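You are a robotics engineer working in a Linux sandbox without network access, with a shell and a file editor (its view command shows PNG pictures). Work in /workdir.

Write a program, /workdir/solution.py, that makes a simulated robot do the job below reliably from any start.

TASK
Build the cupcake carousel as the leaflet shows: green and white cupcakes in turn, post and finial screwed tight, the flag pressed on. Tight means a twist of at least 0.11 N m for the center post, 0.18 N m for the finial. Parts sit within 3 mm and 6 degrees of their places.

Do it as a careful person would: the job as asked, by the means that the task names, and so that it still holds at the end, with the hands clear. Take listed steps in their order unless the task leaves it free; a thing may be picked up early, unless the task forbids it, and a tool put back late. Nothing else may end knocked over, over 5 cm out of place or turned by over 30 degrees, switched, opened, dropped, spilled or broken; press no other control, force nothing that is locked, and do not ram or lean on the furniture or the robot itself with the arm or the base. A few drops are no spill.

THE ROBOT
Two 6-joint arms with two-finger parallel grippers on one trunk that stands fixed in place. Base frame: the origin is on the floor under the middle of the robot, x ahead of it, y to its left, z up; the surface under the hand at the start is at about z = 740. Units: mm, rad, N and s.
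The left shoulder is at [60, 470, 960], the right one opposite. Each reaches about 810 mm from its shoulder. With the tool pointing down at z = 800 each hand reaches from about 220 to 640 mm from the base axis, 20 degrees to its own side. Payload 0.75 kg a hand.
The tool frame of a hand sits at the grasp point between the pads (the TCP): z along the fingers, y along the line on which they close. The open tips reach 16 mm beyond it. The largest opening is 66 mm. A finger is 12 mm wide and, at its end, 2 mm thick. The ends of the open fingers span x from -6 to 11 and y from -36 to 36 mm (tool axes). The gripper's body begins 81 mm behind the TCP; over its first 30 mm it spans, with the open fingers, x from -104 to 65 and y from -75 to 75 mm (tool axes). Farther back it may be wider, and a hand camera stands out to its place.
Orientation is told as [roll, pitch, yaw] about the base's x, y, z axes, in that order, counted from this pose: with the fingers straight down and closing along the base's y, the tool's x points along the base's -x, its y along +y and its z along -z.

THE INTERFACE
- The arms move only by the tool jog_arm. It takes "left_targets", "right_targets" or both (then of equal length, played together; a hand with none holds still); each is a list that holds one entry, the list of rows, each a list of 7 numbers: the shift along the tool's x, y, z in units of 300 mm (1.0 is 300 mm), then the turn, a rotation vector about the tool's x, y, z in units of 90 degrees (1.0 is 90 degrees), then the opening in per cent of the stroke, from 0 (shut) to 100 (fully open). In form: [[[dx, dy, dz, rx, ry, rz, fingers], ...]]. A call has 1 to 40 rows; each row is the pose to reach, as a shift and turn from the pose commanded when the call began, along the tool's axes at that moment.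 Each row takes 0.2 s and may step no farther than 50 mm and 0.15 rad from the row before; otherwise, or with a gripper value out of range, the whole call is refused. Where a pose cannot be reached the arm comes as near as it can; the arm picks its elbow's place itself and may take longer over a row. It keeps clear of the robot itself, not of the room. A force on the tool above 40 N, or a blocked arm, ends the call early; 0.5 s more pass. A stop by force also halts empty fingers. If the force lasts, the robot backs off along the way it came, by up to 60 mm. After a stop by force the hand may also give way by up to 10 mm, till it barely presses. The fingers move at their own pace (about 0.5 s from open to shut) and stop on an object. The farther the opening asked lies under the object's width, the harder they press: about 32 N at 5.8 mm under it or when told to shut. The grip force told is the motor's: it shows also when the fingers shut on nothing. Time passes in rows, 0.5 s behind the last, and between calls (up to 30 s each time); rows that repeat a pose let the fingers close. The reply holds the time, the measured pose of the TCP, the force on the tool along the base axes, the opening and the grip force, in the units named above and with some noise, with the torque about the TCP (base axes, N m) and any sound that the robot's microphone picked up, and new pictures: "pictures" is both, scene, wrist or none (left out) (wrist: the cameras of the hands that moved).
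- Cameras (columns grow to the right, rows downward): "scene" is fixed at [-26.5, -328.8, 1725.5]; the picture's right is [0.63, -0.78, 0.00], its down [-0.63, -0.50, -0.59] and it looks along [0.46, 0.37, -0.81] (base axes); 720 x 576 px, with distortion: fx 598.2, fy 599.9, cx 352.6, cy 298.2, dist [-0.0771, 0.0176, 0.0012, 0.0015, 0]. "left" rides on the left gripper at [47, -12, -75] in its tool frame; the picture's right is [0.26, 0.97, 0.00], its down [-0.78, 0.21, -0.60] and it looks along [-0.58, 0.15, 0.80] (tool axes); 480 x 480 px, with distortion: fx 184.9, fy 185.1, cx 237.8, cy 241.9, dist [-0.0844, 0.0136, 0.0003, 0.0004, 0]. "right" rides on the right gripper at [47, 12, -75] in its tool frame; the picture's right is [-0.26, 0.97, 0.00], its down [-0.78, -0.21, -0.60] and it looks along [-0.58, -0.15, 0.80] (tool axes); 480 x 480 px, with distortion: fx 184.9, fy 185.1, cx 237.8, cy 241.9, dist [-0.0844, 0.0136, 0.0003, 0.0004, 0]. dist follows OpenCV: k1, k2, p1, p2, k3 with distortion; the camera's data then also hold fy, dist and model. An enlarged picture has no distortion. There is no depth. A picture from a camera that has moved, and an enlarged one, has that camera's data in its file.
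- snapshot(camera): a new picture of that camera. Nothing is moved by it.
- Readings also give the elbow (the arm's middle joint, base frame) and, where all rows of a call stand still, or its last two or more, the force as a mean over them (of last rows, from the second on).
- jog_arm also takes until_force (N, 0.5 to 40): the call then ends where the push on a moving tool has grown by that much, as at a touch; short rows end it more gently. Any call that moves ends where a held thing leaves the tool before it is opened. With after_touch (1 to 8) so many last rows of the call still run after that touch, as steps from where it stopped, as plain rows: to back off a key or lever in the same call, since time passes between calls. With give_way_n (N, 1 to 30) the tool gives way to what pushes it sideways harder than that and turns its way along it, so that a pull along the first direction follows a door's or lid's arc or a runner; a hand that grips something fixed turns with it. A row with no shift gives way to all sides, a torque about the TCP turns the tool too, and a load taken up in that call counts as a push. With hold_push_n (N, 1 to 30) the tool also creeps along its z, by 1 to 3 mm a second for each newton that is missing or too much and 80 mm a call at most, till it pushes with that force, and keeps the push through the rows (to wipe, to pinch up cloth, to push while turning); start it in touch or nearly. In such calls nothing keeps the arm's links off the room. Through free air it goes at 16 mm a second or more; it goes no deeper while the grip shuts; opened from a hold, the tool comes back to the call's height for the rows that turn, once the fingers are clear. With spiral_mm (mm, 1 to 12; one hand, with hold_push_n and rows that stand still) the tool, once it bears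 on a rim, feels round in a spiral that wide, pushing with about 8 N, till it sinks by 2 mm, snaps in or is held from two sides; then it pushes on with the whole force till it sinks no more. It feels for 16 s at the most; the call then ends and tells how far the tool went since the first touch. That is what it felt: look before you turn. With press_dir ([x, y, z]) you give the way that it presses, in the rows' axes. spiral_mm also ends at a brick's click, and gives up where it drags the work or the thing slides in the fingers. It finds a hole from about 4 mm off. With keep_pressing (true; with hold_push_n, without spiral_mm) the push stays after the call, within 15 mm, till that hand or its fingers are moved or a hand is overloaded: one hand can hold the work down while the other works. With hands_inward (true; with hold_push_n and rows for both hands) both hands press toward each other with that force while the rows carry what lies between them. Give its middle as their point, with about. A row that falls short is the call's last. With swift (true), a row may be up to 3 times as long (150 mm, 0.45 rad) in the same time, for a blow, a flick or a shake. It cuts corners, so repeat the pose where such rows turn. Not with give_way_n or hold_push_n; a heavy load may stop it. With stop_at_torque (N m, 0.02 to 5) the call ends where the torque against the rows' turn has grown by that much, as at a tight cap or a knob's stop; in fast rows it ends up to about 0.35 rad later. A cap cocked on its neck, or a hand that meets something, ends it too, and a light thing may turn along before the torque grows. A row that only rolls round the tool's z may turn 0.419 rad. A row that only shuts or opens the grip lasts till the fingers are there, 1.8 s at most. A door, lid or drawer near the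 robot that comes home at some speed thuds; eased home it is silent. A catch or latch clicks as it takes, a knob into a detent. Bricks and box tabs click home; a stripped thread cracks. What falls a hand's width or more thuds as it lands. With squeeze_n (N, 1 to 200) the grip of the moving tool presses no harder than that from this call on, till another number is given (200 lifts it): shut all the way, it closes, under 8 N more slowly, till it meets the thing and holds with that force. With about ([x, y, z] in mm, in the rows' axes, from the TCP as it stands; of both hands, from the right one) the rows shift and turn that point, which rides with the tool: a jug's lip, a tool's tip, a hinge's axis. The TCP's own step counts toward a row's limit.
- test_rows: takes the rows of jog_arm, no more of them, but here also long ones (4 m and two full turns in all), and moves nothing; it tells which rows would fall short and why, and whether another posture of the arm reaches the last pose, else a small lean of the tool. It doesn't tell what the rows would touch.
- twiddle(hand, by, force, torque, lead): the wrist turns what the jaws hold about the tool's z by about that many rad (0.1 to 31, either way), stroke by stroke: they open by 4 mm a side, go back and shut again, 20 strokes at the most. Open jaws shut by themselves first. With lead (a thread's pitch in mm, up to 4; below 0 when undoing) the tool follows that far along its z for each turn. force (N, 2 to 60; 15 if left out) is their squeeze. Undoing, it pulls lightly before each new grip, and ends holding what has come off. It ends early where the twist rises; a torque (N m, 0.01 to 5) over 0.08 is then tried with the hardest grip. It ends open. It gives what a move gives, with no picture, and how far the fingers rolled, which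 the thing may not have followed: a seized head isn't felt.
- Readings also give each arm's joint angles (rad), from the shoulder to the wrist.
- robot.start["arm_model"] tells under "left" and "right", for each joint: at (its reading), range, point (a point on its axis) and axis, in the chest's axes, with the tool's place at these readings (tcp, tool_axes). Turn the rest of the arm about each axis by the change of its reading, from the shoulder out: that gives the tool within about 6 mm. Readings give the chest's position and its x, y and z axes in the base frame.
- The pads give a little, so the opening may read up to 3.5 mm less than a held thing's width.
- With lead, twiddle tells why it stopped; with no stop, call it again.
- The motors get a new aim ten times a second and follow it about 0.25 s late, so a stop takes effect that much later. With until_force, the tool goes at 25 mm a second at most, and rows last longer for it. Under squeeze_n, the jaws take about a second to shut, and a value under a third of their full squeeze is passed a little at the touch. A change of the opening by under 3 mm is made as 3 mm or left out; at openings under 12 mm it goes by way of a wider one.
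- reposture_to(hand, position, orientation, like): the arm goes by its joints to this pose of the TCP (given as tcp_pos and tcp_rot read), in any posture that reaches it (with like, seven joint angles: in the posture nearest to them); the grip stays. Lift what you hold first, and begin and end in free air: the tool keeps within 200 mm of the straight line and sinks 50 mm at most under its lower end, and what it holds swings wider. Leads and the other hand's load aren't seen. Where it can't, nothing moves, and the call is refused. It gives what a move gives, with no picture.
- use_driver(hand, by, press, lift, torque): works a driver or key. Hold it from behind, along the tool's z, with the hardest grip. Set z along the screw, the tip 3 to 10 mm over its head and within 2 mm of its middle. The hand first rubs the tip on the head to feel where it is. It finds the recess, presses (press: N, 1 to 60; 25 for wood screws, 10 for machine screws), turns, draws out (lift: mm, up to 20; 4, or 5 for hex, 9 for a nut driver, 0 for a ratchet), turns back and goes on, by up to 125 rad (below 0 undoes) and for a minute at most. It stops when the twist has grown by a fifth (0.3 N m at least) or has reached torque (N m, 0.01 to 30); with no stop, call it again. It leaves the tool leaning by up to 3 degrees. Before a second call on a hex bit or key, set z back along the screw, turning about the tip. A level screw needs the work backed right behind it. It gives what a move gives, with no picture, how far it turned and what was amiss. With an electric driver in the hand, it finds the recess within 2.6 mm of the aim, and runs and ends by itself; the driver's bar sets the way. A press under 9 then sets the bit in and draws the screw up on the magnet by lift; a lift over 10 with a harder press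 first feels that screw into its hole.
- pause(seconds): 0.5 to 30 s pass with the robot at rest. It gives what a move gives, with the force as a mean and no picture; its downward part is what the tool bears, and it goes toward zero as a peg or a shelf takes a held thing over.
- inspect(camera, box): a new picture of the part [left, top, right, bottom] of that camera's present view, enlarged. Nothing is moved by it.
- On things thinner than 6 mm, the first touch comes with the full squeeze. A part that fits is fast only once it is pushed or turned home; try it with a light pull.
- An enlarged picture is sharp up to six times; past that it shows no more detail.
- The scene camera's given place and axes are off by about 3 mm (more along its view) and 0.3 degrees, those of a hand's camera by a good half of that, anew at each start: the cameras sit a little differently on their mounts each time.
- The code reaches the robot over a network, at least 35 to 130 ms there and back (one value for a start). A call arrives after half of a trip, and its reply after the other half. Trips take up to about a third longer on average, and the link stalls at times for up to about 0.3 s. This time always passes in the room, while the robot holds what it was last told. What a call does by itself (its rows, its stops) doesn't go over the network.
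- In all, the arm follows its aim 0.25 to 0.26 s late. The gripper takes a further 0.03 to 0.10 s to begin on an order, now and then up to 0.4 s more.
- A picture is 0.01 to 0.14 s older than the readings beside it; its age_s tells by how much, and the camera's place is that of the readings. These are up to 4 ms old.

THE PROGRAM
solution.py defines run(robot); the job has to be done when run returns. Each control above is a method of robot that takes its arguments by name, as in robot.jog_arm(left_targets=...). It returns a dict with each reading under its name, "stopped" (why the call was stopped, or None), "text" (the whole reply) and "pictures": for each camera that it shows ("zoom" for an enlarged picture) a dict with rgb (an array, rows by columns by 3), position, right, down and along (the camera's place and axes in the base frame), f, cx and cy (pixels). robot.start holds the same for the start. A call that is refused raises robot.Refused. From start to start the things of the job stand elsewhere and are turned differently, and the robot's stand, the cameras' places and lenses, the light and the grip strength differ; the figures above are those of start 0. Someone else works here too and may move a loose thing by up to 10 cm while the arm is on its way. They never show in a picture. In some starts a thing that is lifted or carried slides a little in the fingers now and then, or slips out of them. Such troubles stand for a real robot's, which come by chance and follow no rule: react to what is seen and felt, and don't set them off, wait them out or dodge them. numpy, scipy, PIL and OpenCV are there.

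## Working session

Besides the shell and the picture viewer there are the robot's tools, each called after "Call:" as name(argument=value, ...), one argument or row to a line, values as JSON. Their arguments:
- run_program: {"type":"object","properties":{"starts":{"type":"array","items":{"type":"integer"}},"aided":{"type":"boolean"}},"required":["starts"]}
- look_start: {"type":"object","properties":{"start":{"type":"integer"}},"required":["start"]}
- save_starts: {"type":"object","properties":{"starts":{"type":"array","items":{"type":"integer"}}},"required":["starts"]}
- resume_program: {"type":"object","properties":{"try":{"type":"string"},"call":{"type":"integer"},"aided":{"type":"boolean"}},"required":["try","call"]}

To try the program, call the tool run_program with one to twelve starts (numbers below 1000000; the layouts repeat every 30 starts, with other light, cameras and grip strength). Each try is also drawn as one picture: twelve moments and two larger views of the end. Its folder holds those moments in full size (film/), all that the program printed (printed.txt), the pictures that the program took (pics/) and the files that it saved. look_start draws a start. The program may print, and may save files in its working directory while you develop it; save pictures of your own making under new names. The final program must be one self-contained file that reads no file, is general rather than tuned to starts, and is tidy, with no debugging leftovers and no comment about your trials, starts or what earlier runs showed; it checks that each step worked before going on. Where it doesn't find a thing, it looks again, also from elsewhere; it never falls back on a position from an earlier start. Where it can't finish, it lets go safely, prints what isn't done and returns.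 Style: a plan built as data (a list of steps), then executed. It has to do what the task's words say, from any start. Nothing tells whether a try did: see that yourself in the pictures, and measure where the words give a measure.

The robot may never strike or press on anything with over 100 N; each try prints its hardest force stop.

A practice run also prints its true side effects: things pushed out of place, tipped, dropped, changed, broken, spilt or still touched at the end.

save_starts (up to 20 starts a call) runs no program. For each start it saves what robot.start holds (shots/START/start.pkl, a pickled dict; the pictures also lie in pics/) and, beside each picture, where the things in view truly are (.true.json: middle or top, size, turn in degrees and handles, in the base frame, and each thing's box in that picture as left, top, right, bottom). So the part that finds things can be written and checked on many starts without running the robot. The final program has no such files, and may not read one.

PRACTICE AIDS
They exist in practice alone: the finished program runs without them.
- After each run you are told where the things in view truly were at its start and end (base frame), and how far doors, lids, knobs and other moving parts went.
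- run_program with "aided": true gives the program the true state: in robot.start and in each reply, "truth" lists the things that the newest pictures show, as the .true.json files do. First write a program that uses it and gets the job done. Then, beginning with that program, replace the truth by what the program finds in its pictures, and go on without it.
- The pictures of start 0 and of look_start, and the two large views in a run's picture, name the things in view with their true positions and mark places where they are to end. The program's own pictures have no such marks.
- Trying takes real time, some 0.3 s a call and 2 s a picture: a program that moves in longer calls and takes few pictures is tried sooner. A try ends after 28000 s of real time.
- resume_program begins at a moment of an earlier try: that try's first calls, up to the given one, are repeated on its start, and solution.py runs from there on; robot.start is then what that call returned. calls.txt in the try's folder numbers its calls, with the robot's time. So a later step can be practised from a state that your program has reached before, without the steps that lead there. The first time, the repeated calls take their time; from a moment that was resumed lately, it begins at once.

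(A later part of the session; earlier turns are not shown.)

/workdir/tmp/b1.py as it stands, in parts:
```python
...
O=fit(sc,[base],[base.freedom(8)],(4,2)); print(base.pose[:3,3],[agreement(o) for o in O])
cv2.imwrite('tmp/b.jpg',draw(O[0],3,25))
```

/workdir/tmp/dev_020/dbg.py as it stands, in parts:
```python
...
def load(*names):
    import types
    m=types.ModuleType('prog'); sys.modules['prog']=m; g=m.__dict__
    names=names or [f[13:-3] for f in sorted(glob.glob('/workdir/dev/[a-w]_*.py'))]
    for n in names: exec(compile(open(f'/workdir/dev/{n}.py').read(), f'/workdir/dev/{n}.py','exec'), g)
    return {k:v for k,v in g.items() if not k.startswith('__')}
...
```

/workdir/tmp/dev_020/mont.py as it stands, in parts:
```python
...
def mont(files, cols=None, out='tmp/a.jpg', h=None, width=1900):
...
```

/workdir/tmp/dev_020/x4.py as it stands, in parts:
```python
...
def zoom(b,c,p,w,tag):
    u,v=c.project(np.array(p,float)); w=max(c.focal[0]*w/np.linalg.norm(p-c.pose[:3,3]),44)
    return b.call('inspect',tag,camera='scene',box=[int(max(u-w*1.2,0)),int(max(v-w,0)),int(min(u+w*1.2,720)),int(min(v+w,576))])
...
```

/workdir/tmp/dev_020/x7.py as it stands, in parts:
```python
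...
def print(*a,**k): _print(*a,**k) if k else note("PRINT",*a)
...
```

Call:
run_program(
  starts=[190,191,192,193,194,195,196,197,198,199],
)

```text
start 190: the program ran to its end; ended at 2535 s after 1276 calls; force stops 0; side effects: none; picture: runs/020_start190/film.png
truly, at the start (base frame, mm): mirror drum middle [362.0, -303.0, 800.0], turned 95.0 degrees; mini cupcake middle [714.0, 347.0, 766.0], turned 82.0 degrees; mini cupcake middle [431.0, 306.0, 766.0], turned 18.0 degrees; mini cupcake middle [456.0, 527.0, 766.0], turned -52.0 degrees; mini cupcake middle [415.0, 604.0, 766.0], turned 146.0 degrees; mini cupcake middle [735.0, 426.0, 766.0], turned -127.0 degrees; mini cupcake middle [508.0, 370.0, 766.0], turned -18.0 degrees; twisted pole middle [613.0, 514.0, 810.0], turned -94.0 degrees; twisted pole middle [611.0, 474.0, 810.0], turned -94.0 degrees; twisted pole middle [608.0, 434.0, 810.0], turned -94.0 degrees; twisted pole middle [605.0, 394.0, 810.0], turned -94.0 degrees; twisted pole middle [603.0, 354.0, 810.0], turned -94.0 degrees; twisted pole middle [600.0, 314.0, 810.0], turned -94.0 degrees; striped canopy middle [558.0, -216.0, 774.0], turned 82.0 degrees; center post middle [331.0, -72.0, 842.0], turned -75.0 degrees; finial middle [310.0, 53.0, 754.0], turned -111.0 degrees
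truly, at the end (base frame, mm): mirror drum middle [494.0, 151.0, 820.0], turned -15.0 degrees; mini cupcake middle [461.0, 210.0, 786.0], turned 77.0 degrees; mini cupcake middle [527.0, 209.0, 786.0], turned 131.0 degrees; mini cupcake middle [562.0, 153.0, 786.0], turned -7.0 degrees; mini cupcake middle [528.0, 95.0, 786.0], turned -65.0 degrees; mini cupcake middle [461.0, 94.0, 786.0], turned 142.0 degrees; mini cupcake middle [428.0, 151.0, 786.0], turned -38.0 degrees; twisted pole middle [581.0, 103.0, 828.0], turned -89.0 degrees; twisted pole middle [580.0, 203.0, 828.0], turned -100.0 degrees; twisted pole middle [495.0, 52.0, 828.0], turned -107.0 degrees; twisted pole middle [493.0, 252.0, 828.0], turned -94.0 degrees; twisted pole middle [408.0, 101.0, 828.0], turned -85.0 degrees; twisted pole middle [407.0, 201.0, 828.0], turned -73.0 degrees; striped canopy middle [494.0, 152.0, 900.0], turned 31.0 degrees; finial middle [494.0, 152.0, 953.0], turned -153.0 degrees; pennant flag middle [185.0, -65.0, 50.0], turned 146.0 degrees
Trying again: the green cupcake is not home.
Trying again: the fingers missed the flag.
Trying again: the flag is not where it was.
Trying again: the flag is not where it was.
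Trying again: no hand can bring a flag to its place.
Trying again: no flag is in sight.
Trying again: no hand can bring a flag to its place.
Trying again: the flag is not where it was.
Trying again: no flag is in sight.
Trying again: no flag is in sight.
Trying again: the flag is not where it was.
Giving up: the flag is not where it was.
Not done: flag.

start 191: the program ran to its end; ended at 1346 s after 939 calls; force stops 0; side effects: none; picture: runs/020_start191/film.png
truly, at the start (base frame, mm): mirror drum middle [337.0, -303.0, 800.0], turned -25.0 degrees; mini cupcake middle [286.0, 324.0, 766.0], turned -18.0 degrees; mini cupcake middle [278.0, 121.0, 766.0], turned -52.0 degrees; mini cupcake middle [620.0, 73.0, 766.0], turned -71.0 degrees; mini cupcake middle [484.0, 273.0, 766.0], turned -24.0 degrees; mini cupcake middle [662.0, 410.0, 766.0], turned -80.0 degrees; mini cupcake middle [360.0, 470.0, 766.0], turned 117.0 degrees; twisted pole middle [573.0, 478.0, 810.0], turned -90.0 degrees; twisted pole middle [572.0, 438.0, 810.0], turned -90.0 degrees; twisted pole middle [572.0, 398.0, 810.0], turned -90.0 degrees; twisted pole middle [572.0, 358.0, 810.0], turned -90.0 degrees; twisted pole middle [572.0, 318.0, 810.0], turned -90.0 degrees; twisted pole middle [571.0, 278.0, 810.0], turned -90.0 degrees; striped canopy middle [581.0, -171.0, 774.0], turned -9.0 degrees; center post middle [348.0, -85.0, 842.0], turned -103.0 degrees; finial middle [408.0, -201.0, 754.0], turned 120.0 degrees
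truly, at the end (base frame, mm): mirror drum middle [444.0, 100.0, 820.0], turned 110.0 degrees; mini cupcake middle [510.0, 99.0, 786.0], turned 42.0 degrees; mini cupcake middle [411.0, 43.0, 786.0], turned -27.0 degrees; mini cupcake middle [479.0, 158.0, 786.0], turned -75.0 degrees; mini cupcake middle [412.0, 157.0, 786.0], turned -119.0 degrees; mini cupcake middle [378.0, 100.0, 786.0], turned -49.0 degrees; twisted pole middle [530.0, 50.0, 828.0], turned -113.0 degrees; twisted pole middle [445.0, 200.0, 828.0], turned -81.0 degrees; twisted pole middle [357.0, 51.0, 828.0], turned -106.0 degrees; twisted pole middle [358.0, 151.0, 828.0], turned -83.0 degrees; twisted pole middle [531.0, 149.0, 828.0], turned -92.0 degrees; twisted pole middle [443.0, 0.0, 828.0], turned -121.0 degrees; striped canopy middle [444.0, 100.0, 900.0], turned 90.0 degrees; finial middle [444.0, 100.0, 953.0], turned 27.0 degrees; pennant flag middle [431.0, 92.0, 991.0], turned -148.0 degrees; peg block middle [331.0, -154.0, 750.0], turned -103.0 degrees
Trying again: the center post does not go into its place.
Trying again: the canopy does not go into its place.
The carousel is built.

start 192: the program ran to its end; ended at 1387 s after 973 calls; force stops 0; side effects: none; picture: runs/020_start192/film.png
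truly, at the start (base frame, mm): mirror drum middle [418.0, -330.0, 800.0], turned 94.0 degrees; mini cupcake middle [340.0, -36.0, 766.0], turned 179.0 degrees; mini cupcake middle [401.0, 415.0, 766.0], turned -92.0 degrees; mini cupcake middle [700.0, 334.0, 766.0], turned -62.0 degrees; mini cupcake middle [315.0, 259.0, 766.0], turned -63.0 degrees; mini cupcake middle [404.0, 227.0, 766.0], turned -101.0 degrees; mini cupcake middle [392.0, 531.0, 766.0], turned 90.0 degrees; twisted pole middle [504.0, 392.0, 810.0], turned -62.0 degrees; twisted pole middle [523.0, 357.0, 810.0], turned -62.0 degrees; twisted pole middle [542.0, 322.0, 810.0], turned -62.0 degrees; twisted pole middle [561.0, 286.0, 810.0], turned -62.0 degrees; twisted pole middle [580.0, 251.0, 810.0], turned -62.0 degrees; twisted pole middle [599.0, 216.0, 810.0], turned -62.0 degrees; striped canopy middle [608.0, -286.0, 774.0], turned 81.0 degrees; center post middle [331.0, -118.0, 842.0], turned -80.0 degrees; finial middle [303.0, -415.0, 754.0], turned 109.0 degrees
truly, at the end (base frame, mm): mirror drum middle [493.0, 51.0, 820.0], turned 10.0 degrees; mini cupcake middle [459.0, -6.0, 786.0], turned 156.0 degrees; mini cupcake middle [528.0, 108.0, 786.0], turned -144.0 degrees; mini cupcake middle [461.0, 109.0, 786.0], turned -47.0 degrees; mini cupcake middle [426.0, 51.0, 786.0], turned 80.0 degrees; mini cupcake middle [560.0, 49.0, 786.0], turned 107.0 degrees; mini cupcake middle [527.0, -7.0, 786.0], turned 115.0 degrees; twisted pole middle [580.0, 100.0, 828.0], turned -85.0 degrees; twisted pole middle [492.0, -49.0, 828.0], turned 50.0 degrees; twisted pole middle [579.0, -1.0, 828.0], turned -77.0 degrees; twisted pole middle [494.0, 151.0, 828.0], turned -70.0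 degrees; twisted pole middle [406.0, 2.0, 828.0], turned -77.0 degrees; twisted pole middle [407.0, 101.0, 828.0], turned -78.0 degrees; striped canopy middle [493.0, 50.0, 900.0], turned 149.0 degrees; finial middle [493.0, 51.0, 953.0], turned -102.0 degrees; pennant flag middle [486.0, 37.0, 991.0], turned -117.0 degrees
The carousel is built.

start 193: the program ran to its end; ended at 1359 s after 933 calls; force stops 0; side effects: none; picture: runs/020_start193/film.png
truly, at the start (base frame, mm): mirror drum middle [285.0, -443.0, 800.0], turned -154.0 degrees; mini cupcake middle [410.0, 372.0, 766.0], turned 135.0 degrees; mini cupcake middle [286.0, 41.0, 766.0], turned 19.0 degrees; mini cupcake middle [623.0, 198.0, 766.0], turned -82.0 degrees; mini cupcake middle [289.0, 151.0, 766.0], turned -104.0 degrees; mini cupcake middle [395.0, 489.0, 766.0], turned -31.0 degrees; mini cupcake middle [637.0, 348.0, 766.0], turned 57.0 degrees; twisted pole middle [535.0, 415.0, 810.0], turned -89.0 degrees; twisted pole middle [535.0, 375.0, 810.0], turned -89.0 degrees; twisted pole middle [536.0, 335.0, 810.0], turned -89.0 degrees; twisted pole middle [537.0, 295.0, 810.0], turned -89.0 degrees; twisted pole middle [538.0, 255.0, 810.0], turned -89.0 degrees; twisted pole middle [539.0, 215.0, 810.0], turned -89.0 degrees; striped canopy middle [541.0, -272.0, 774.0], turned -85.0 degrees; center post middle [285.0, -189.0, 842.0], turned -75.0 degrees; finial middle [275.0, -233.0, 764.0], turned -31.0 degrees
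truly, at the end (base frame, mm): mini cupcake middle [411.0, -8.0, 786.0], turned 6.0 degrees; mini cupcake middle [411.0, 108.0, 786.0], turned -98.0 degrees; mini cupcake middle [479.0, 107.0, 786.0], turned -126.0 degrees; mini cupcake middle [511.0, 49.0, 786.0], turned 94.0 degrees; mini cupcake middle [377.0, 50.0, 786.0], turned 93.0 degrees; twisted pole middle [531.0, 0.0, 828.0], turned -5.0 degrees; twisted pole middle [358.0, 0.0, 828.0], turned -102.0 degrees; twisted pole middle [445.0, 150.0, 828.0], turned -90.0 degrees; twisted pole middle [358.0, 100.0, 828.0], turned -52.0 degrees; twisted pole middle [444.0, -50.0, 828.0], turned -128.0 degrees; twisted pole middle [531.0, 100.0, 828.0], turned -116.0 degrees; striped canopy middle [445.0, 50.0, 900.0], turned 30.0 degrees; finial middle [445.0, 50.0, 953.0], turned -83.0 degrees; pennant flag middle [440.0, 65.0, 991.0], turned 106.0 degrees; peg block middle [304.0, -257.0, 750.0], turned -75.0 degrees
Trying again: the pole does not go into its place.
Trying again: the pole does not go into its place.
Trying again: the pole does not go into its place.
The carousel is built.

start 194: the program ran to its end; ended at 1406 s after 959 calls; force stops 0; side effects: none; picture: runs/020_start194/film.png
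truly, at the start (base frame, mm): mirror drum middle [325.0, -439.0, 800.0], turned 3.0 degrees; mini cupcake middle [400.0, 229.0, 766.0], turned -24.0 degrees; mini cupcake middle [652.0, 71.0, 766.0], turned -78.0 degrees; mini cupcake middle [424.0, 414.0, 766.0], turned 95.0 degrees; mini cupcake middle [322.0, 296.0, 766.0], turned -137.0 degrees; mini cupcake middle [691.0, 304.0, 766.0], turned 90.0 degrees; mini cupcake middle [484.0, 374.0, 766.0], turned -84.0 degrees; twisted pole middle [560.0, 412.0, 810.0], turned -76.0 degrees; twisted pole middle [570.0, 373.0, 810.0], turned -76.0 degrees; twisted pole middle [579.0, 334.0, 810.0], turned -76.0 degrees; twisted pole middle [589.0, 295.0, 810.0], turned -76.0 degrees; twisted pole middle [598.0, 256.0, 810.0], turned -76.0 degrees; twisted pole middle [608.0, 217.0, 810.0], turned -76.0 degrees; striped canopy middle [601.0, -258.0, 774.0], turned -90.0 degrees; center post middle [377.0, -144.0, 842.0], turned -79.0 degrees; finial middle [330.0, -36.0, 754.0], turned -175.0 degrees
truly, at the end (base frame, mm): mini cupcake middle [428.0, 50.0, 786.0], turned -36.0 degrees; mini cupcake middle [462.0, -7.0, 786.0], turned -130.0 degrees; mini cupcake middle [528.0, 110.0, 786.0], turned 31.0 degrees; mini cupcake middle [461.0, 109.0, 786.0], turned 59.0 degrees; mini cupcake middle [529.0, -5.0, 786.0], turned -111.0 degrees; twisted pole middle [582.0, 3.0, 828.0], turned -98.0 degrees; twisted pole middle [581.0, 103.0, 828.0], turned -98.0 degrees; twisted pole middle [496.0, -48.0, 828.0], turned -110.0 degrees; twisted pole middle [493.0, 152.0, 828.0], turned -84.0 degrees; twisted pole middle [409.0, 1.0, 828.0], turned -93.0 degrees; twisted pole middle [407.0, 101.0, 828.0], turned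 -89.0 degrees; striped canopy middle [494.0, 51.0, 900.0], turned -149.0 degrees; finial middle [494.0, 52.0, 953.0], turned 165.0 degrees; pennant flag middle [480.0, 45.0, 991.0], turned -156.0 degrees; peg block middle [390.0, -213.0, 750.0], turned -80.0 degrees
The carousel is built.

start 195: the program ran to its end; ended at 1448 s after 962 calls; force stops 0; side effects: none; picture: runs/020_start195/film.png
truly, at the start (base frame, mm): mirror drum middle [372.0, -499.0, 800.0], turned 55.0 degrees; mini cupcake middle [369.0, 236.0, 766.0], turned -55.0 degrees; mini cupcake middle [634.0, -79.0, 766.0], turned -163.0 degrees; mini cupcake middle [707.0, 282.0, 766.0], turned -19.0 degrees; mini cupcake middle [454.0, 385.0, 766.0], turned -165.0 degrees; mini cupcake middle [303.0, 158.0, 766.0], turned -68.0 degrees; mini cupcake middle [670.0, 427.0, 766.0], turned -14.0 degrees; twisted pole middle [567.0, 377.0, 810.0], turned -90.0 degrees; twisted pole middle [567.0, 337.0, 810.0], turned -90.0 degrees; twisted pole middle [568.0, 297.0, 810.0], turned -90.0 degrees; twisted pole middle [568.0, 257.0, 810.0], turned -90.0 degrees; twisted pole middle [568.0, 217.0, 810.0], turned -90.0 degrees; twisted pole middle [568.0, 177.0, 810.0], turned -90.0 degrees; striped canopy middle [516.0, -317.0, 774.0], turned 180.0 degrees; center post middle [278.0, -242.0, 842.0], turned -80.0 degrees; finial middle [276.0, -489.0, 754.0], turned -122.0 degrees
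truly, at the end (base frame, mm): mini cupcake middle [412.0, -58.0, 786.0], turned 102.0 degrees; mini cupcake middle [479.0, -57.0, 786.0], turned -127.0 degrees; mini cupcake middle [412.0, 58.0, 786.0], turned -7.0 degrees; mini cupcake middle [479.0, 58.0, 786.0], turned 141.0 degrees; mini cupcake middle [379.0, 1.0, 786.0], turned -37.0 degrees; twisted pole middle [445.0, -99.0, 828.0], turned 0.0 degrees; twisted pole middle [358.0, -50.0, 828.0], turned -127.0 degrees; twisted pole middle [359.0, 51.0, 828.0], turned -112.0 degrees; twisted pole middle [445.0, 100.0, 828.0], turned -105.0 degrees; twisted pole middle [532.0, -50.0, 828.0], turned -113.0 degrees; twisted pole middle [532.0, 50.0, 828.0], turned -104.0 degrees; striped canopy middle [445.0, 1.0, 900.0], turned 30.0 degrees; finial middle [445.0, 0.0, 953.0], turned 165.0 degrees; pennant flag middle [430.0, -5.0, 991.0], turned -160.0 degrees; peg block middle [290.0, -311.0, 750.0], turned -80.0 degrees
The carousel is built.

start 196: the program ran to its end; ended at 1568 s after 985 calls; force stops 0; side effects: none; picture: runs/020_start196/film.png
truly, at the start (base frame, mm): mirror drum middle [332.0, -392.0, 800.0], turned 158.0 degrees; mini cupcake middle [309.0, 439.0, 766.0], turned -85.0 degrees; mini cupcake middle [360.0, 364.0, 766.0], turned 81.0 degrees; mini cupcake middle [431.0, 581.0, 766.0], turned -95.0 degrees; mini cupcake middle [389.0, 303.0, 766.0], turned 93.0 degrees; mini cupcake middle [647.0, 445.0, 766.0], turned 55.0 degrees; mini cupcake middle [657.0, 527.0, 766.0], turned 172.0 degrees; twisted pole middle [494.0, 528.0, 810.0], turned -86.0 degrees; twisted pole middle [496.0, 488.0, 810.0], turned -86.0 degrees; twisted pole middle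 [499.0, 448.0, 810.0], turned -86.0 degrees; twisted pole middle [502.0, 408.0, 810.0], turned -86.0 degrees; twisted pole middle [505.0, 368.0, 810.0], turned -86.0 degrees; twisted pole middle [507.0, 328.0, 810.0], turned -86.0 degrees; striped canopy middle [476.0, -190.0, 774.0], turned 94.0 degrees; center post middle [285.0, -118.0, 842.0], turned -88.0 degrees; finial middle [282.0, 49.0, 754.0], turned -176.0 degrees
truly, at the end (base frame, mm): mini cupcake middle [379.0, 99.0, 786.0], turned -153.0 degrees; mini cupcake middle [412.0, 42.0, 786.0], turned -90.0 degrees; mini cupcake middle [479.0, 42.0, 786.0], turned 29.0 degrees; twisted pole middle [532.0, 150.0, 828.0], turned -9.0 degrees; twisted pole middle [358.0, 50.0, 828.0], turned -87.0 degrees; twisted pole middle [445.0, 200.0, 828.0], turned -94.0 degrees; twisted pole middle [359.0, 150.0, 828.0], turned -86.0 degrees; twisted pole middle [445.0, 0.0, 828.0], turned 19.0 degrees; striped canopy middle [445.0, 100.0, 900.0], turned 150.0 degrees; center post middle [445.0, 100.0, 852.0], turned -73.0 degrees; finial middle [445.0, 100.0, 953.0], turned -117.0 degrees; pennant flag middle [440.0, 85.0, 991.0], turned -109.0 degrees; pole block middle [498.0, 428.0, 750.0], turned -86.0 degrees; peg block middle [287.0, -188.0, 750.0], turned -88.0 degrees
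Trying again: the canopy can't be put there as it is held.
Trying again: the canopy can't be put there as it is held.
Trying again: the canopy does not go into its place.
Trying again: no hand can bring a finial to its place.
The carousel is built.

start 197: the program ran to its end; ended at 1358 s after 873 calls; force stops 0; side effects: none; picture: runs/020_start197/film.png
truly, at the start (base frame, mm): mirror drum middle [291.0, -339.0, 800.0], turned 179.0 degrees; mini cupcake middle [331.0, 353.0, 766.0], turned -169.0 degrees; mini cupcake middle [365.0, 574.0, 766.0], turned 17.0 degrees; mini cupcake middle [610.0, 185.0, 766.0], turned -11.0 degrees; mini cupcake middle [373.0, 436.0, 766.0], turned -95.0 degrees; mini cupcake middle [391.0, 286.0, 766.0], turned 107.0 degrees; mini cupcake middle [689.0, 370.0, 766.0], turned -97.0 degrees; twisted pole middle [573.0, 459.0, 810.0], turned -88.0 degrees; twisted pole middle [575.0, 419.0, 810.0], turned -88.0 degrees; twisted pole middle [576.0, 379.0, 810.0], turned -88.0 degrees; twisted pole middle [578.0, 339.0, 810.0], turned -88.0 degrees; twisted pole middle [580.0, 299.0, 810.0], turned -88.0 degrees; twisted pole middle [581.0, 259.0, 810.0], turned -88.0 degrees; striped canopy middle [520.0, -225.0, 774.0], turned -1.0 degrees; center post middle [317.0, -85.0, 842.0], turned -96.0 degrees; finial middle [379.0, -383.0, 754.0], turned -174.0 degrees
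truly, at the end (base frame, mm): mini cupcake middle [411.0, 42.0, 786.0], turned 80.0 degrees; mini cupcake middle [478.0, 157.0, 786.0], turned 132.0 degrees; mini cupcake middle [412.0, 158.0, 786.0], turned -20.0 degrees; mini cupcake middle [478.0, 42.0, 786.0], turned -13.0 degrees; mini cupcake middle [513.0, 99.0, 786.0], turned -117.0 degrees; mini cupcake middle [379.0, 100.0, 786.0], turned -69.0 degrees; twisted pole middle [531.0, 150.0, 828.0], turned -103.0 degrees; twisted pole middle [445.0, 200.0, 828.0], turned -111.0 degrees; twisted pole middle [358.0, 50.0, 828.0], turned -88.0 degrees; twisted pole middle [358.0, 150.0, 828.0], turned -80.0 degrees; twisted pole middle [444.0, 0.0, 828.0], turned -120.0 degrees; twisted pole middle [531.0, 49.0, 828.0], turned -96.0 degrees; striped canopy middle [445.0, 100.0, 900.0], turned -90.0 degrees; finial middle [445.0, 100.0, 953.0], turned 178.0 degrees; pennant flag middle [441.0, 85.0, 991.0], turned -103.0 degrees; pole block middle [580.0, 360.0, 750.0], turned -88.0 degrees
The carousel is built.

start 198: the program ran to its end; ended at 1638 s after 1146 calls; force stops 0; side effects: none; picture: runs/020_start198/film.png
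truly, at the start (base frame, mm): mirror drum middle [391.0, -514.0, 800.0], turned -170.0 degrees; mini cupcake middle [475.0, 446.0, 766.0], turned 155.0 degrees; mini cupcake middle [558.0, 464.0, 766.0], turned -39.0 degrees; mini cupcake middle [383.0, 1.0, 766.0], turned 176.0 degrees; mini cupcake middle [511.0, 175.0, 766.0], turned -122.0 degrees; mini cupcake middle [401.0, 182.0, 766.0], turned 91.0 degrees; mini cupcake middle [455.0, 307.0, 766.0], turned -161.0 degrees; twisted pole middle [719.0, 297.0, 810.0], turned -110.0 degrees; twisted pole middle [705.0, 259.0, 810.0], turned -110.0 degrees; twisted pole middle [691.0, 222.0, 810.0], turned -110.0 degrees; twisted pole middle [678.0, 184.0, 810.0], turned -110.0 degrees; twisted pole middle [664.0, 147.0, 810.0], turned -110.0 degrees; twisted pole middle [650.0, 109.0, 810.0], turned -110.0 degrees; striped canopy middle [599.0, -339.0, 774.0], turned 168.0 degrees; center post middle [410.0, -244.0, 842.0], turned -91.0 degrees; finial middle [454.0, -520.0, 754.0], turned -72.0 degrees
truly, at the end (base frame, mm): mini cupcake middle [614.0, -58.0, 786.0], turned 90.0 degrees; mini cupcake middle [577.0, -114.0, 786.0], turned -75.0 degrees; mini cupcake middle [512.0, -111.0, 786.0], turned 143.0 degrees; mini cupcake middle [481.0, -52.0, 786.0], turned 136.0 degrees; mini cupcake middle [518.0, 6.0, 786.0], turned -69.0 degrees; mini cupcake middle [584.0, 2.0, 786.0], turned 48.0 degrees; twisted pole middle [631.0, -109.0, 828.0], turned -147.0 degrees; twisted pole middle [542.0, -155.0, 828.0], turned -144.0 degrees; twisted pole middle [552.0, 45.0, 828.0], turned -106.0 degrees; twisted pole middle [458.0, -100.0, 828.0], turned -136.0 degrees; twisted pole middle [464.0, 0.0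, 828.0], turned -106.0 degrees; twisted pole middle [636.0, -9.0, 828.0], turned -161.0 degrees; striped canopy middle [547.0, -54.0, 900.0], turned 147.0 degrees; finial middle [547.0, -55.0, 953.0], turned -135.0 degrees; pennant flag middle [539.0, -68.0, 991.0], turned -120.0 degrees; peg block middle [410.0, -314.0, 750.0], turned -91.0 degrees
Trying again: the white cupcake does not go into its place.
Trying again: the pole is not home.
The carousel is built.

start 199: the program ran to its end; ended at 1689 s after 1136 calls; force stops 0; side effects: none; picture: runs/020_start199/film.png
truly, at the start (base frame, mm): mirror drum middle [405.0, -456.0, 800.0], turned -169.0 degrees; mini cupcake middle [469.0, 300.0, 766.0], turned -56.0 degrees; mini cupcake middle [764.0, 354.0, 766.0], turned -5.0 degrees; mini cupcake middle [535.0, 355.0, 766.0], turned 86.0 degrees; mini cupcake middle [442.0, 482.0, 766.0], turned -119.0 degrees; mini cupcake middle [688.0, 189.0, 766.0], turned 147.0 degrees; mini cupcake middle [425.0, 158.0, 766.0], turned -89.0 degrees; twisted pole middle [602.0, 414.0, 810.0], turned -87.0 degrees; twisted pole middle [604.0, 374.0, 810.0], turned -87.0 degrees; twisted pole middle [606.0, 334.0, 810.0], turned -87.0 degrees; twisted pole middle [608.0, 294.0, 810.0], turned -87.0 degrees; twisted pole middle [610.0, 254.0, 810.0], turned -87.0 degrees; twisted pole middle [612.0, 214.0, 810.0], turned -87.0 degrees; striped canopy middle [607.0, -370.0, 774.0], turned 172.0 degrees; center post middle [355.0, -171.0, 842.0], turned -83.0 degrees; finial middle [407.0, -229.0, 754.0], turned -13.0 degrees
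truly, at the end (base frame, mm): mirror drum middle [495.0, 0.0, 820.0], turned 39.0 degrees; mini cupcake middle [562.0, -1.0, 786.0], turned 139.0 degrees; mini cupcake middle [427.0, 0.0, 786.0], turned -9.0 degrees; mini cupcake middle [462.0, -58.0, 786.0], turned -5.0 degrees; mini cupcake middle [529.0, 58.0, 786.0], turned 40.0 degrees; mini cupcake middle [462.0, 58.0, 786.0], turned 143.0 degrees; mini cupcake middle [528.0, -57.0, 786.0], turned -85.0 degrees; twisted pole middle [494.0, -100.0, 828.0], turned -25.0 degrees; twisted pole middle [495.0, 100.0, 828.0], turned -108.0 degrees; twisted pole middle [581.0, -50.0, 828.0], turned -114.0 degrees; twisted pole middle [581.0, 50.0, 828.0], turned -99.0 degrees; twisted pole middle [408.0, 51.0, 828.0], turned -95.0 degrees; twisted pole middle [408.0, -50.0, 828.0], turned -129.0 degrees; striped canopy middle [495.0, 0.0, 900.0], turned -150.0 degrees; center post middle [494.0, 0.0, 852.0], turned -91.0 degrees; finial middle [494.0, 0.0, 953.0], turned -135.0 degrees
Trying again: no hand can bring a green cupcake to its place.
Trying again: the flag can't be put there as it is held.
Trying again: the flag does not go into its place.
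The carousel is built.
```

```bash
cd /workdir; ls runs/020_start199 runs/020_start199/film; cat dev/mont.py; ls runs/020_start199/pics | sort -n | tail -12; python3 - <<'EOF'
from PIL import Image
print(Image.open('/workdir/runs/020_start199/film.png').size)
EOF
```

```text
runs/020_start199:
calls.txt
film
film.png
pics
printed.txt
solution.py

runs/020_start199/film:
00_0s.png
01_42s.png
02_123s.png
03_179s.png
04_256s.png
05_398s.png
06_561s.png
07_863s.png
08_1012s.png
09_1182s.png
10_1454s.png
11_1689s.png
import sys, cv2, numpy as np
def mont(files, cols=None, out='tmp/a.jpg', h=None, width=1900):
    ims=[cv2.imread(f) if isinstance(f,str) else f for f in files]
    if h: ims=[cv2.resize(i,(max(int(i.shape[1]*h/i.shape[0]),1),h),interpolation=cv2.INTER_AREA) for i in ims]
    rows=[[]]
    for i in ims:
        if rows[-1] and (len(rows[-1])==cols if cols else sum(j.shape[1] for j in rows[-1])+i.shape[1]>width): rows.append([])
        rows[-1].append(i)
    W=max(sum(j.shape[1] for j in r) for r in rows); H=[max(j.shape[0] for j in r) for r in rows]
    M=np.zeros((sum(H),W,3),np.uint8); y=0
    for r,hh in zip(rows,H):
        x=0
        for i in r: M[y:y+i.shape[0],x:x+i.shape[1]]=i; x+=i.shape[1]
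        y+=hh
    s=min(1,2000/max(M.shape[:2]))
    if s<1: M=cv2.resize(M,None,fx=s,fy=s,interpolation=cv2.INTER_AREA)
    cv2.imwrite(out,M,[cv2.IMWRITE_JPEG_QUALITY,92])
if __name__=='__main__':
    mont(sys.argv[3:], int(sys.argv[1]) or None, h=int(sys.argv[2]) or None)
1180_zoom.json
1180_zoom.png
1181_zoom.json
1181_zoom.png
1182_zoom.json
1182_zoom.png
1192_zoom.json
1192_zoom.png
1193_zoom.json
1193_zoom.png
1194_zoom.json
1194_zoom.png
(1280, 1000)
```

View /workdir/runs/020_start199/film.png

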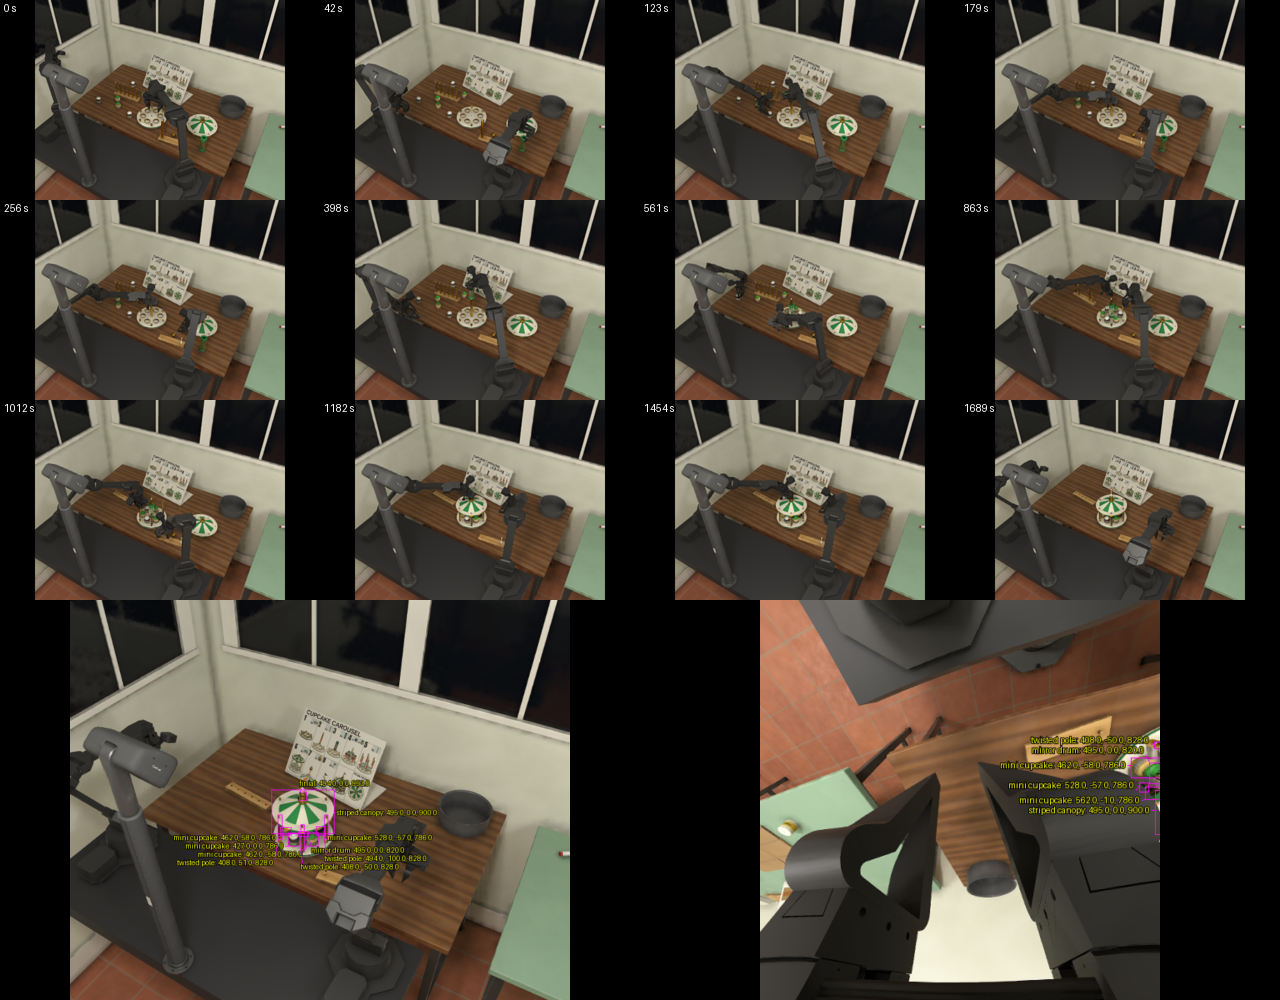

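```bash
cd /workdir; python3 - <<'EOF'
import sys,glob,os,cv2
sys.path.insert(0,'dev'); from mont import mont
def last(s,n=3):
    fs=sorted(glob.glob(f'runs/020_start{s}/pics/*.png'),key=lambda f:int(os.path.basename(f).split('_')[0]))
    out=[]
    for f in fs[-n:]:
        im=cv2.imread(f); im=cv2.resize(im,(im.shape[1]*330//im.shape[0],330),interpolation=cv2.INTER_AREA)
        cv2.putText(im,str(s),(5,25),0,0.8,(0,255,255),2); out.append(im)
    return out
mont([i for s in (191,192,193,194,195) for i in last(s)],3,'tmp/a.jpg')
mont([i for s in (196,197,198,199) for i in last(s)],3,'tmp/b.jpg')
EOF
tail -400 runs/020_start190/calls.txt | grep -vE "jog_arm$|inspect$|snapshot$" | head; ls runs/020_start190/film
```

```text
00_0s.png
01_53s.png
02_124s.png
03_232s.png
04_371s.png
05_563s.png
06_813s.png
07_1002s.png
08_1240s.png
09_1703s.png
10_2130s.png
11_2535s.png
```

View /workdir/tmp/a.jpg

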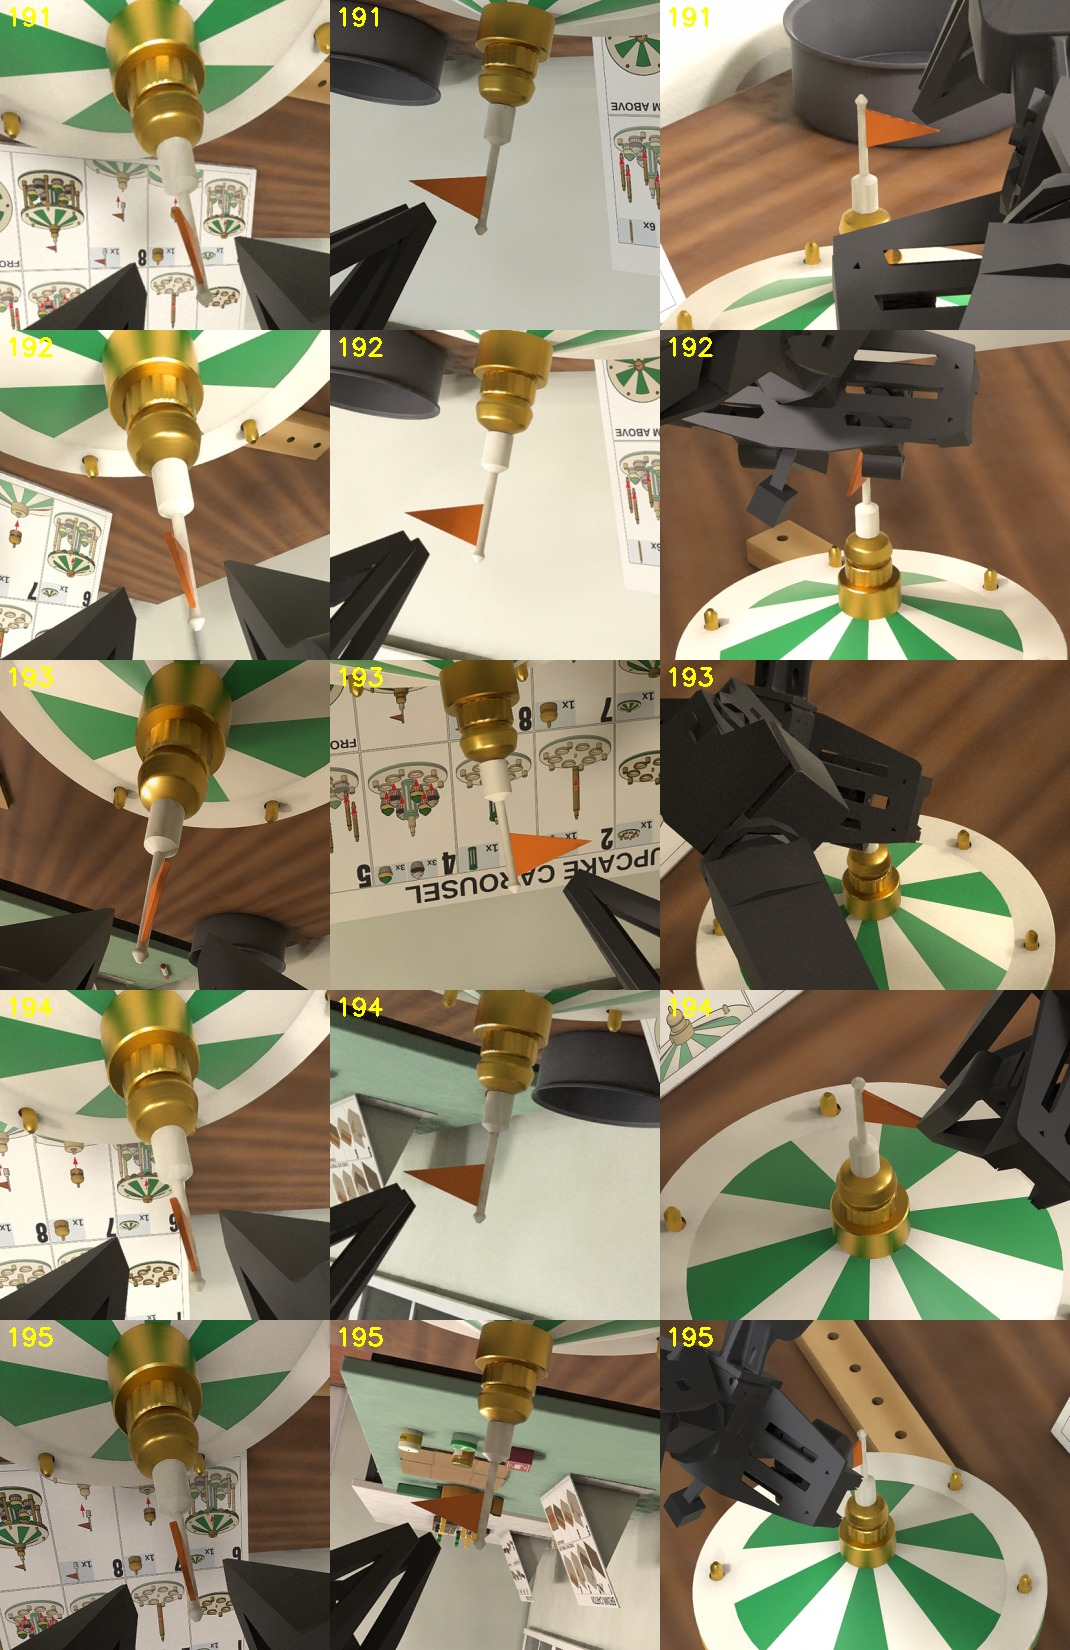

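View /workdir/tmp/b.jpg

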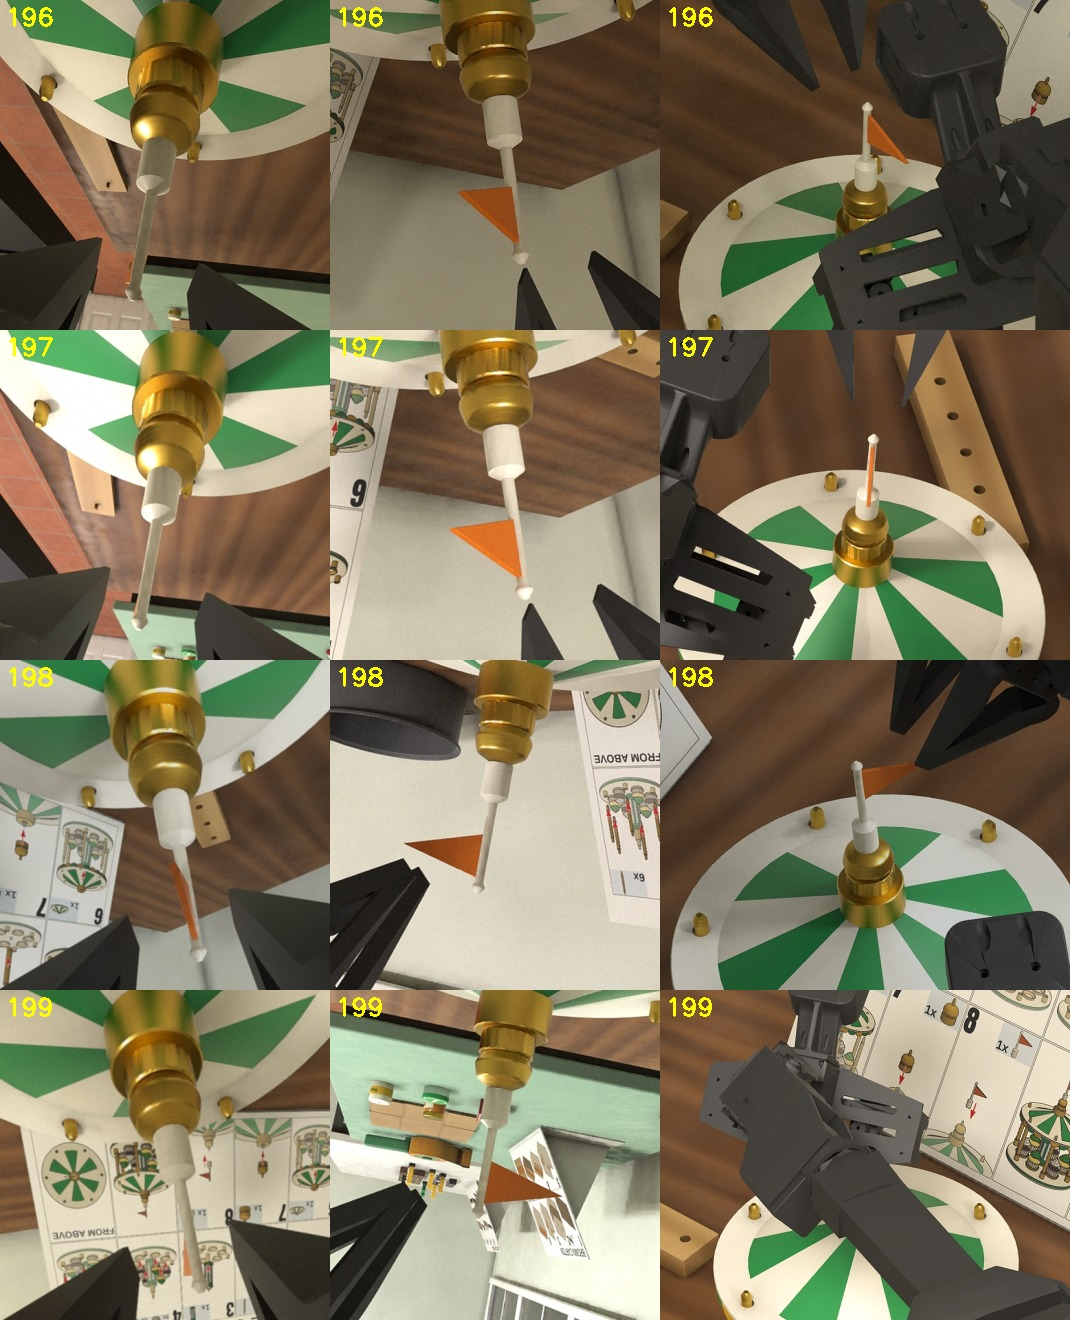

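View /workdir/runs/020_start190/film.png

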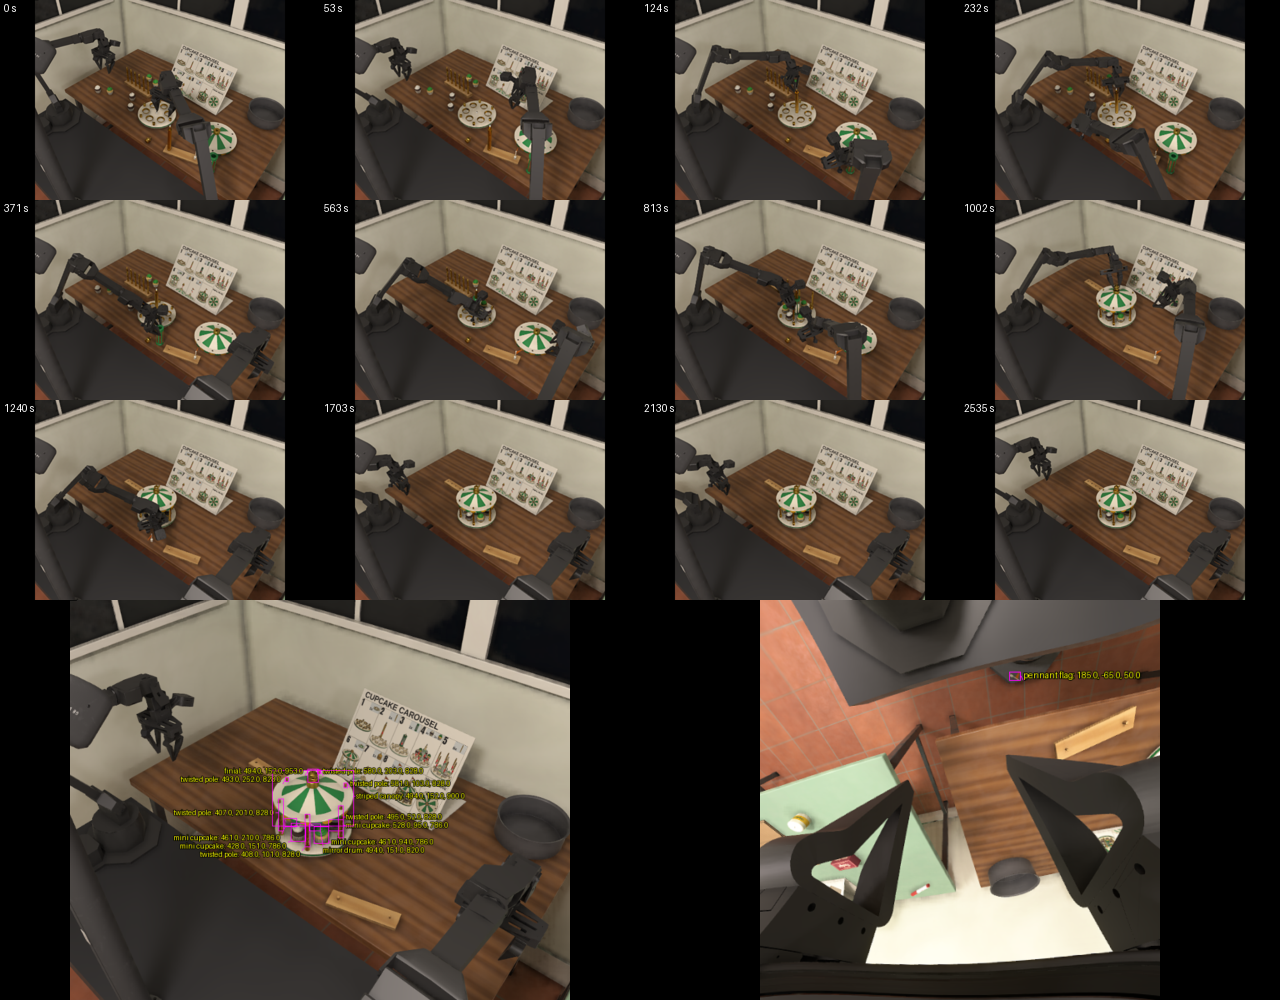

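```bash
cd /workdir; awk '$2>1170 && $2<1300' runs/020_start190/calls.txt | tr '\n' ';' | cut -c1-1800; echo; python3 - <<'EOF'
import sys,glob,os,cv2,json
sys.path.insert(0,'dev'); from mont import mont
fs=sorted(glob.glob('runs/020_start190/pics/*.png'),key=lambda f:int(os.path.basename(f).split('_')[0]))
print(len(fs),json.load(open(fs[-1][:-4]+'.json')).keys())
print([os.path.basename(f)[:-4] for f in fs if 820<int(os.path.basename(f).split('_')[0])<960])
EOF
```

```text
808 1174.2 s jog_arm;809 1174.9 s jog_arm;810 1176.7 s jog_arm;811 1177.6 s jog_arm;812 1178.6 s jog_arm;813 1179.3 s jog_arm;814 1180.7 s jog_arm;815 1182.4 s jog_arm;816 1182.5 s inspect;817 1182.5 s inspect;818 1182.6 s inspect;819 1183.6 s jog_arm;820 1184.4 s jog_arm;821 1186.1 s jog_arm;822 1187.1 s jog_arm;823 1187.8 s jog_arm;824 1189.2 s jog_arm;825 1190.3 s jog_arm;826 1190.4 s inspect;827 1190.5 s inspect;828 1190.5 s inspect;829 1192.3 s jog_arm;830 1198.6 s jog_arm;831 1198.6 s inspect;832 1199.9 s jog_arm;833 1199.9 s inspect;834 1201.9 s jog_arm;835 1202.7 s jog_arm;836 1204.4 s jog_arm;837 1206.2 s jog_arm;838 1206.2 s inspect;839 1214.9 s jog_arm;840 1215.0 s inspect;841 1216.5 s jog_arm;842 1217.3 s jog_arm;843 1218.6 s jog_arm;844 1220.0 s jog_arm;845 1221.9 s jog_arm;846 1231.5 s jog_arm;847 1232.5 s jog_arm;848 1239.6 s jog_arm;849 1239.6 s inspect;850 1240.9 s jog_arm;851 1240.9 s inspect;852 1242.9 s jog_arm;853 1243.8 s jog_arm;854 1244.5 s jog_arm;855 1245.3 s jog_arm;856 1247.0 s jog_arm;857 1248.4 s jog_arm;858 1249.9 s jog_arm;859 1253.1 s jog_arm;860 1254.4 s jog_arm;861 1254.5 s snapshot;862 1257.9 s jog_arm;863 1257.9 s snapshot;864 1261.5 s jog_arm;865 1261.6 s snapshot;866 1263.6 s jog_arm;867 1263.6 s snapshot;868 1267.8 s jog_arm;869 1271.3 s jog_arm;870 1272.6 s jog_arm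;871 1272.7 s snapshot;872 1276.7 s jog_arm;873 1276.7 s snapshot;874 1280.1 s jog_arm;875 1280.1 s snapshot;876 1286.7 s jog_arm;877 1286.8 s snapshot;878 1290.4 s jog_arm;879 1290.5 s inspect;880 1290.5 s inspect;881 1290.6 s inspect;

525 dict_keys(['position', 'right', 'down', 'along', 'f', 'cx', 'cy', 'age_s'])
['846_zoom', '847_zoom', '848_zoom', '872_zoom', '873_zoom', '874_zoom', '882_zoom', '883_zoom', '884_zoom', '887_zoom', '889_zoom', '894_zoom', '896_zoom', '906_zoom', '908_zoom', '918_left', '920_left', '922_left', '924_left', '928_right', '930_right', '932_right', '934_right', '936_zoom', '937_zoom', '938_zoom', '941_zoom', '942_zoom', '944_zoom', '945_zoom', '947_zoom', '948_zoom', '950_zoom', '953_left', '955_left', '957_left', '959_left']
```

```bash
cd /workdir; python3 - <<'EOF'
import sys,glob,os,cv2,json
sys.path.insert(0,'dev'); from mont import mont
out=[]
for n in ('887_zoom','889_zoom','894_zoom','896_zoom','906_zoom','908_zoom','918_left','920_left','936_zoom'):
    f=f'runs/020_start190/pics/{n}.png'; im=cv2.imread(f); im=cv2.resize(im,(im.shape[1]*480//im.shape[0],480),interpolation=cv2.INTER_AREA)
    j=json.load(open(f[:-4]+'.json')); print(n,[round(x) for x in j['position']],[round(x,2) for x in j['along']])
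    cv2.putText(im,n,(5,25),0,0.8,(0,255,255),2); out.append(im)
mont(out,3,'tmp/a.jpg')
# cupcake order: last scene close-up before the canopy goes on is not marked, so use the end frame
out=[]
for s in range(190,200):
    fs=sorted(glob.glob(f'runs/020_start{s}/pics/*zoom.png'),key=lambda f:int(os.path.basename(f).split('_')[0]))
    print(s,len(fs))
EOF
```

```text
887_zoom [351, -203, 923] [0.41, -0.0, -0.91]
889_zoom [352, -203, 898] [0.41, -0.0, -0.91]
894_zoom [344, -208, 886] [0.39, 0.0, -0.92]
896_zoom [343, 37, 860] [-0.34, 0.0, -0.94]
906_zoom [311, 55, 919] [0.01, -0.38, -0.93]
908_zoom [313, 51, 895] [0.01, -0.38, -0.93]
918_left [431, 203, 1078] [0.23, -0.13, -0.96]
920_left [380, 409, 1074] [0.26, 0.14, -0.96]
936_zoom [-342, -567, 1790] [0.58, 0.48, -0.66]
190 365
191 317
192 297
193 322
194 303
195 305
196 304
197 287
198 341
199 340
```

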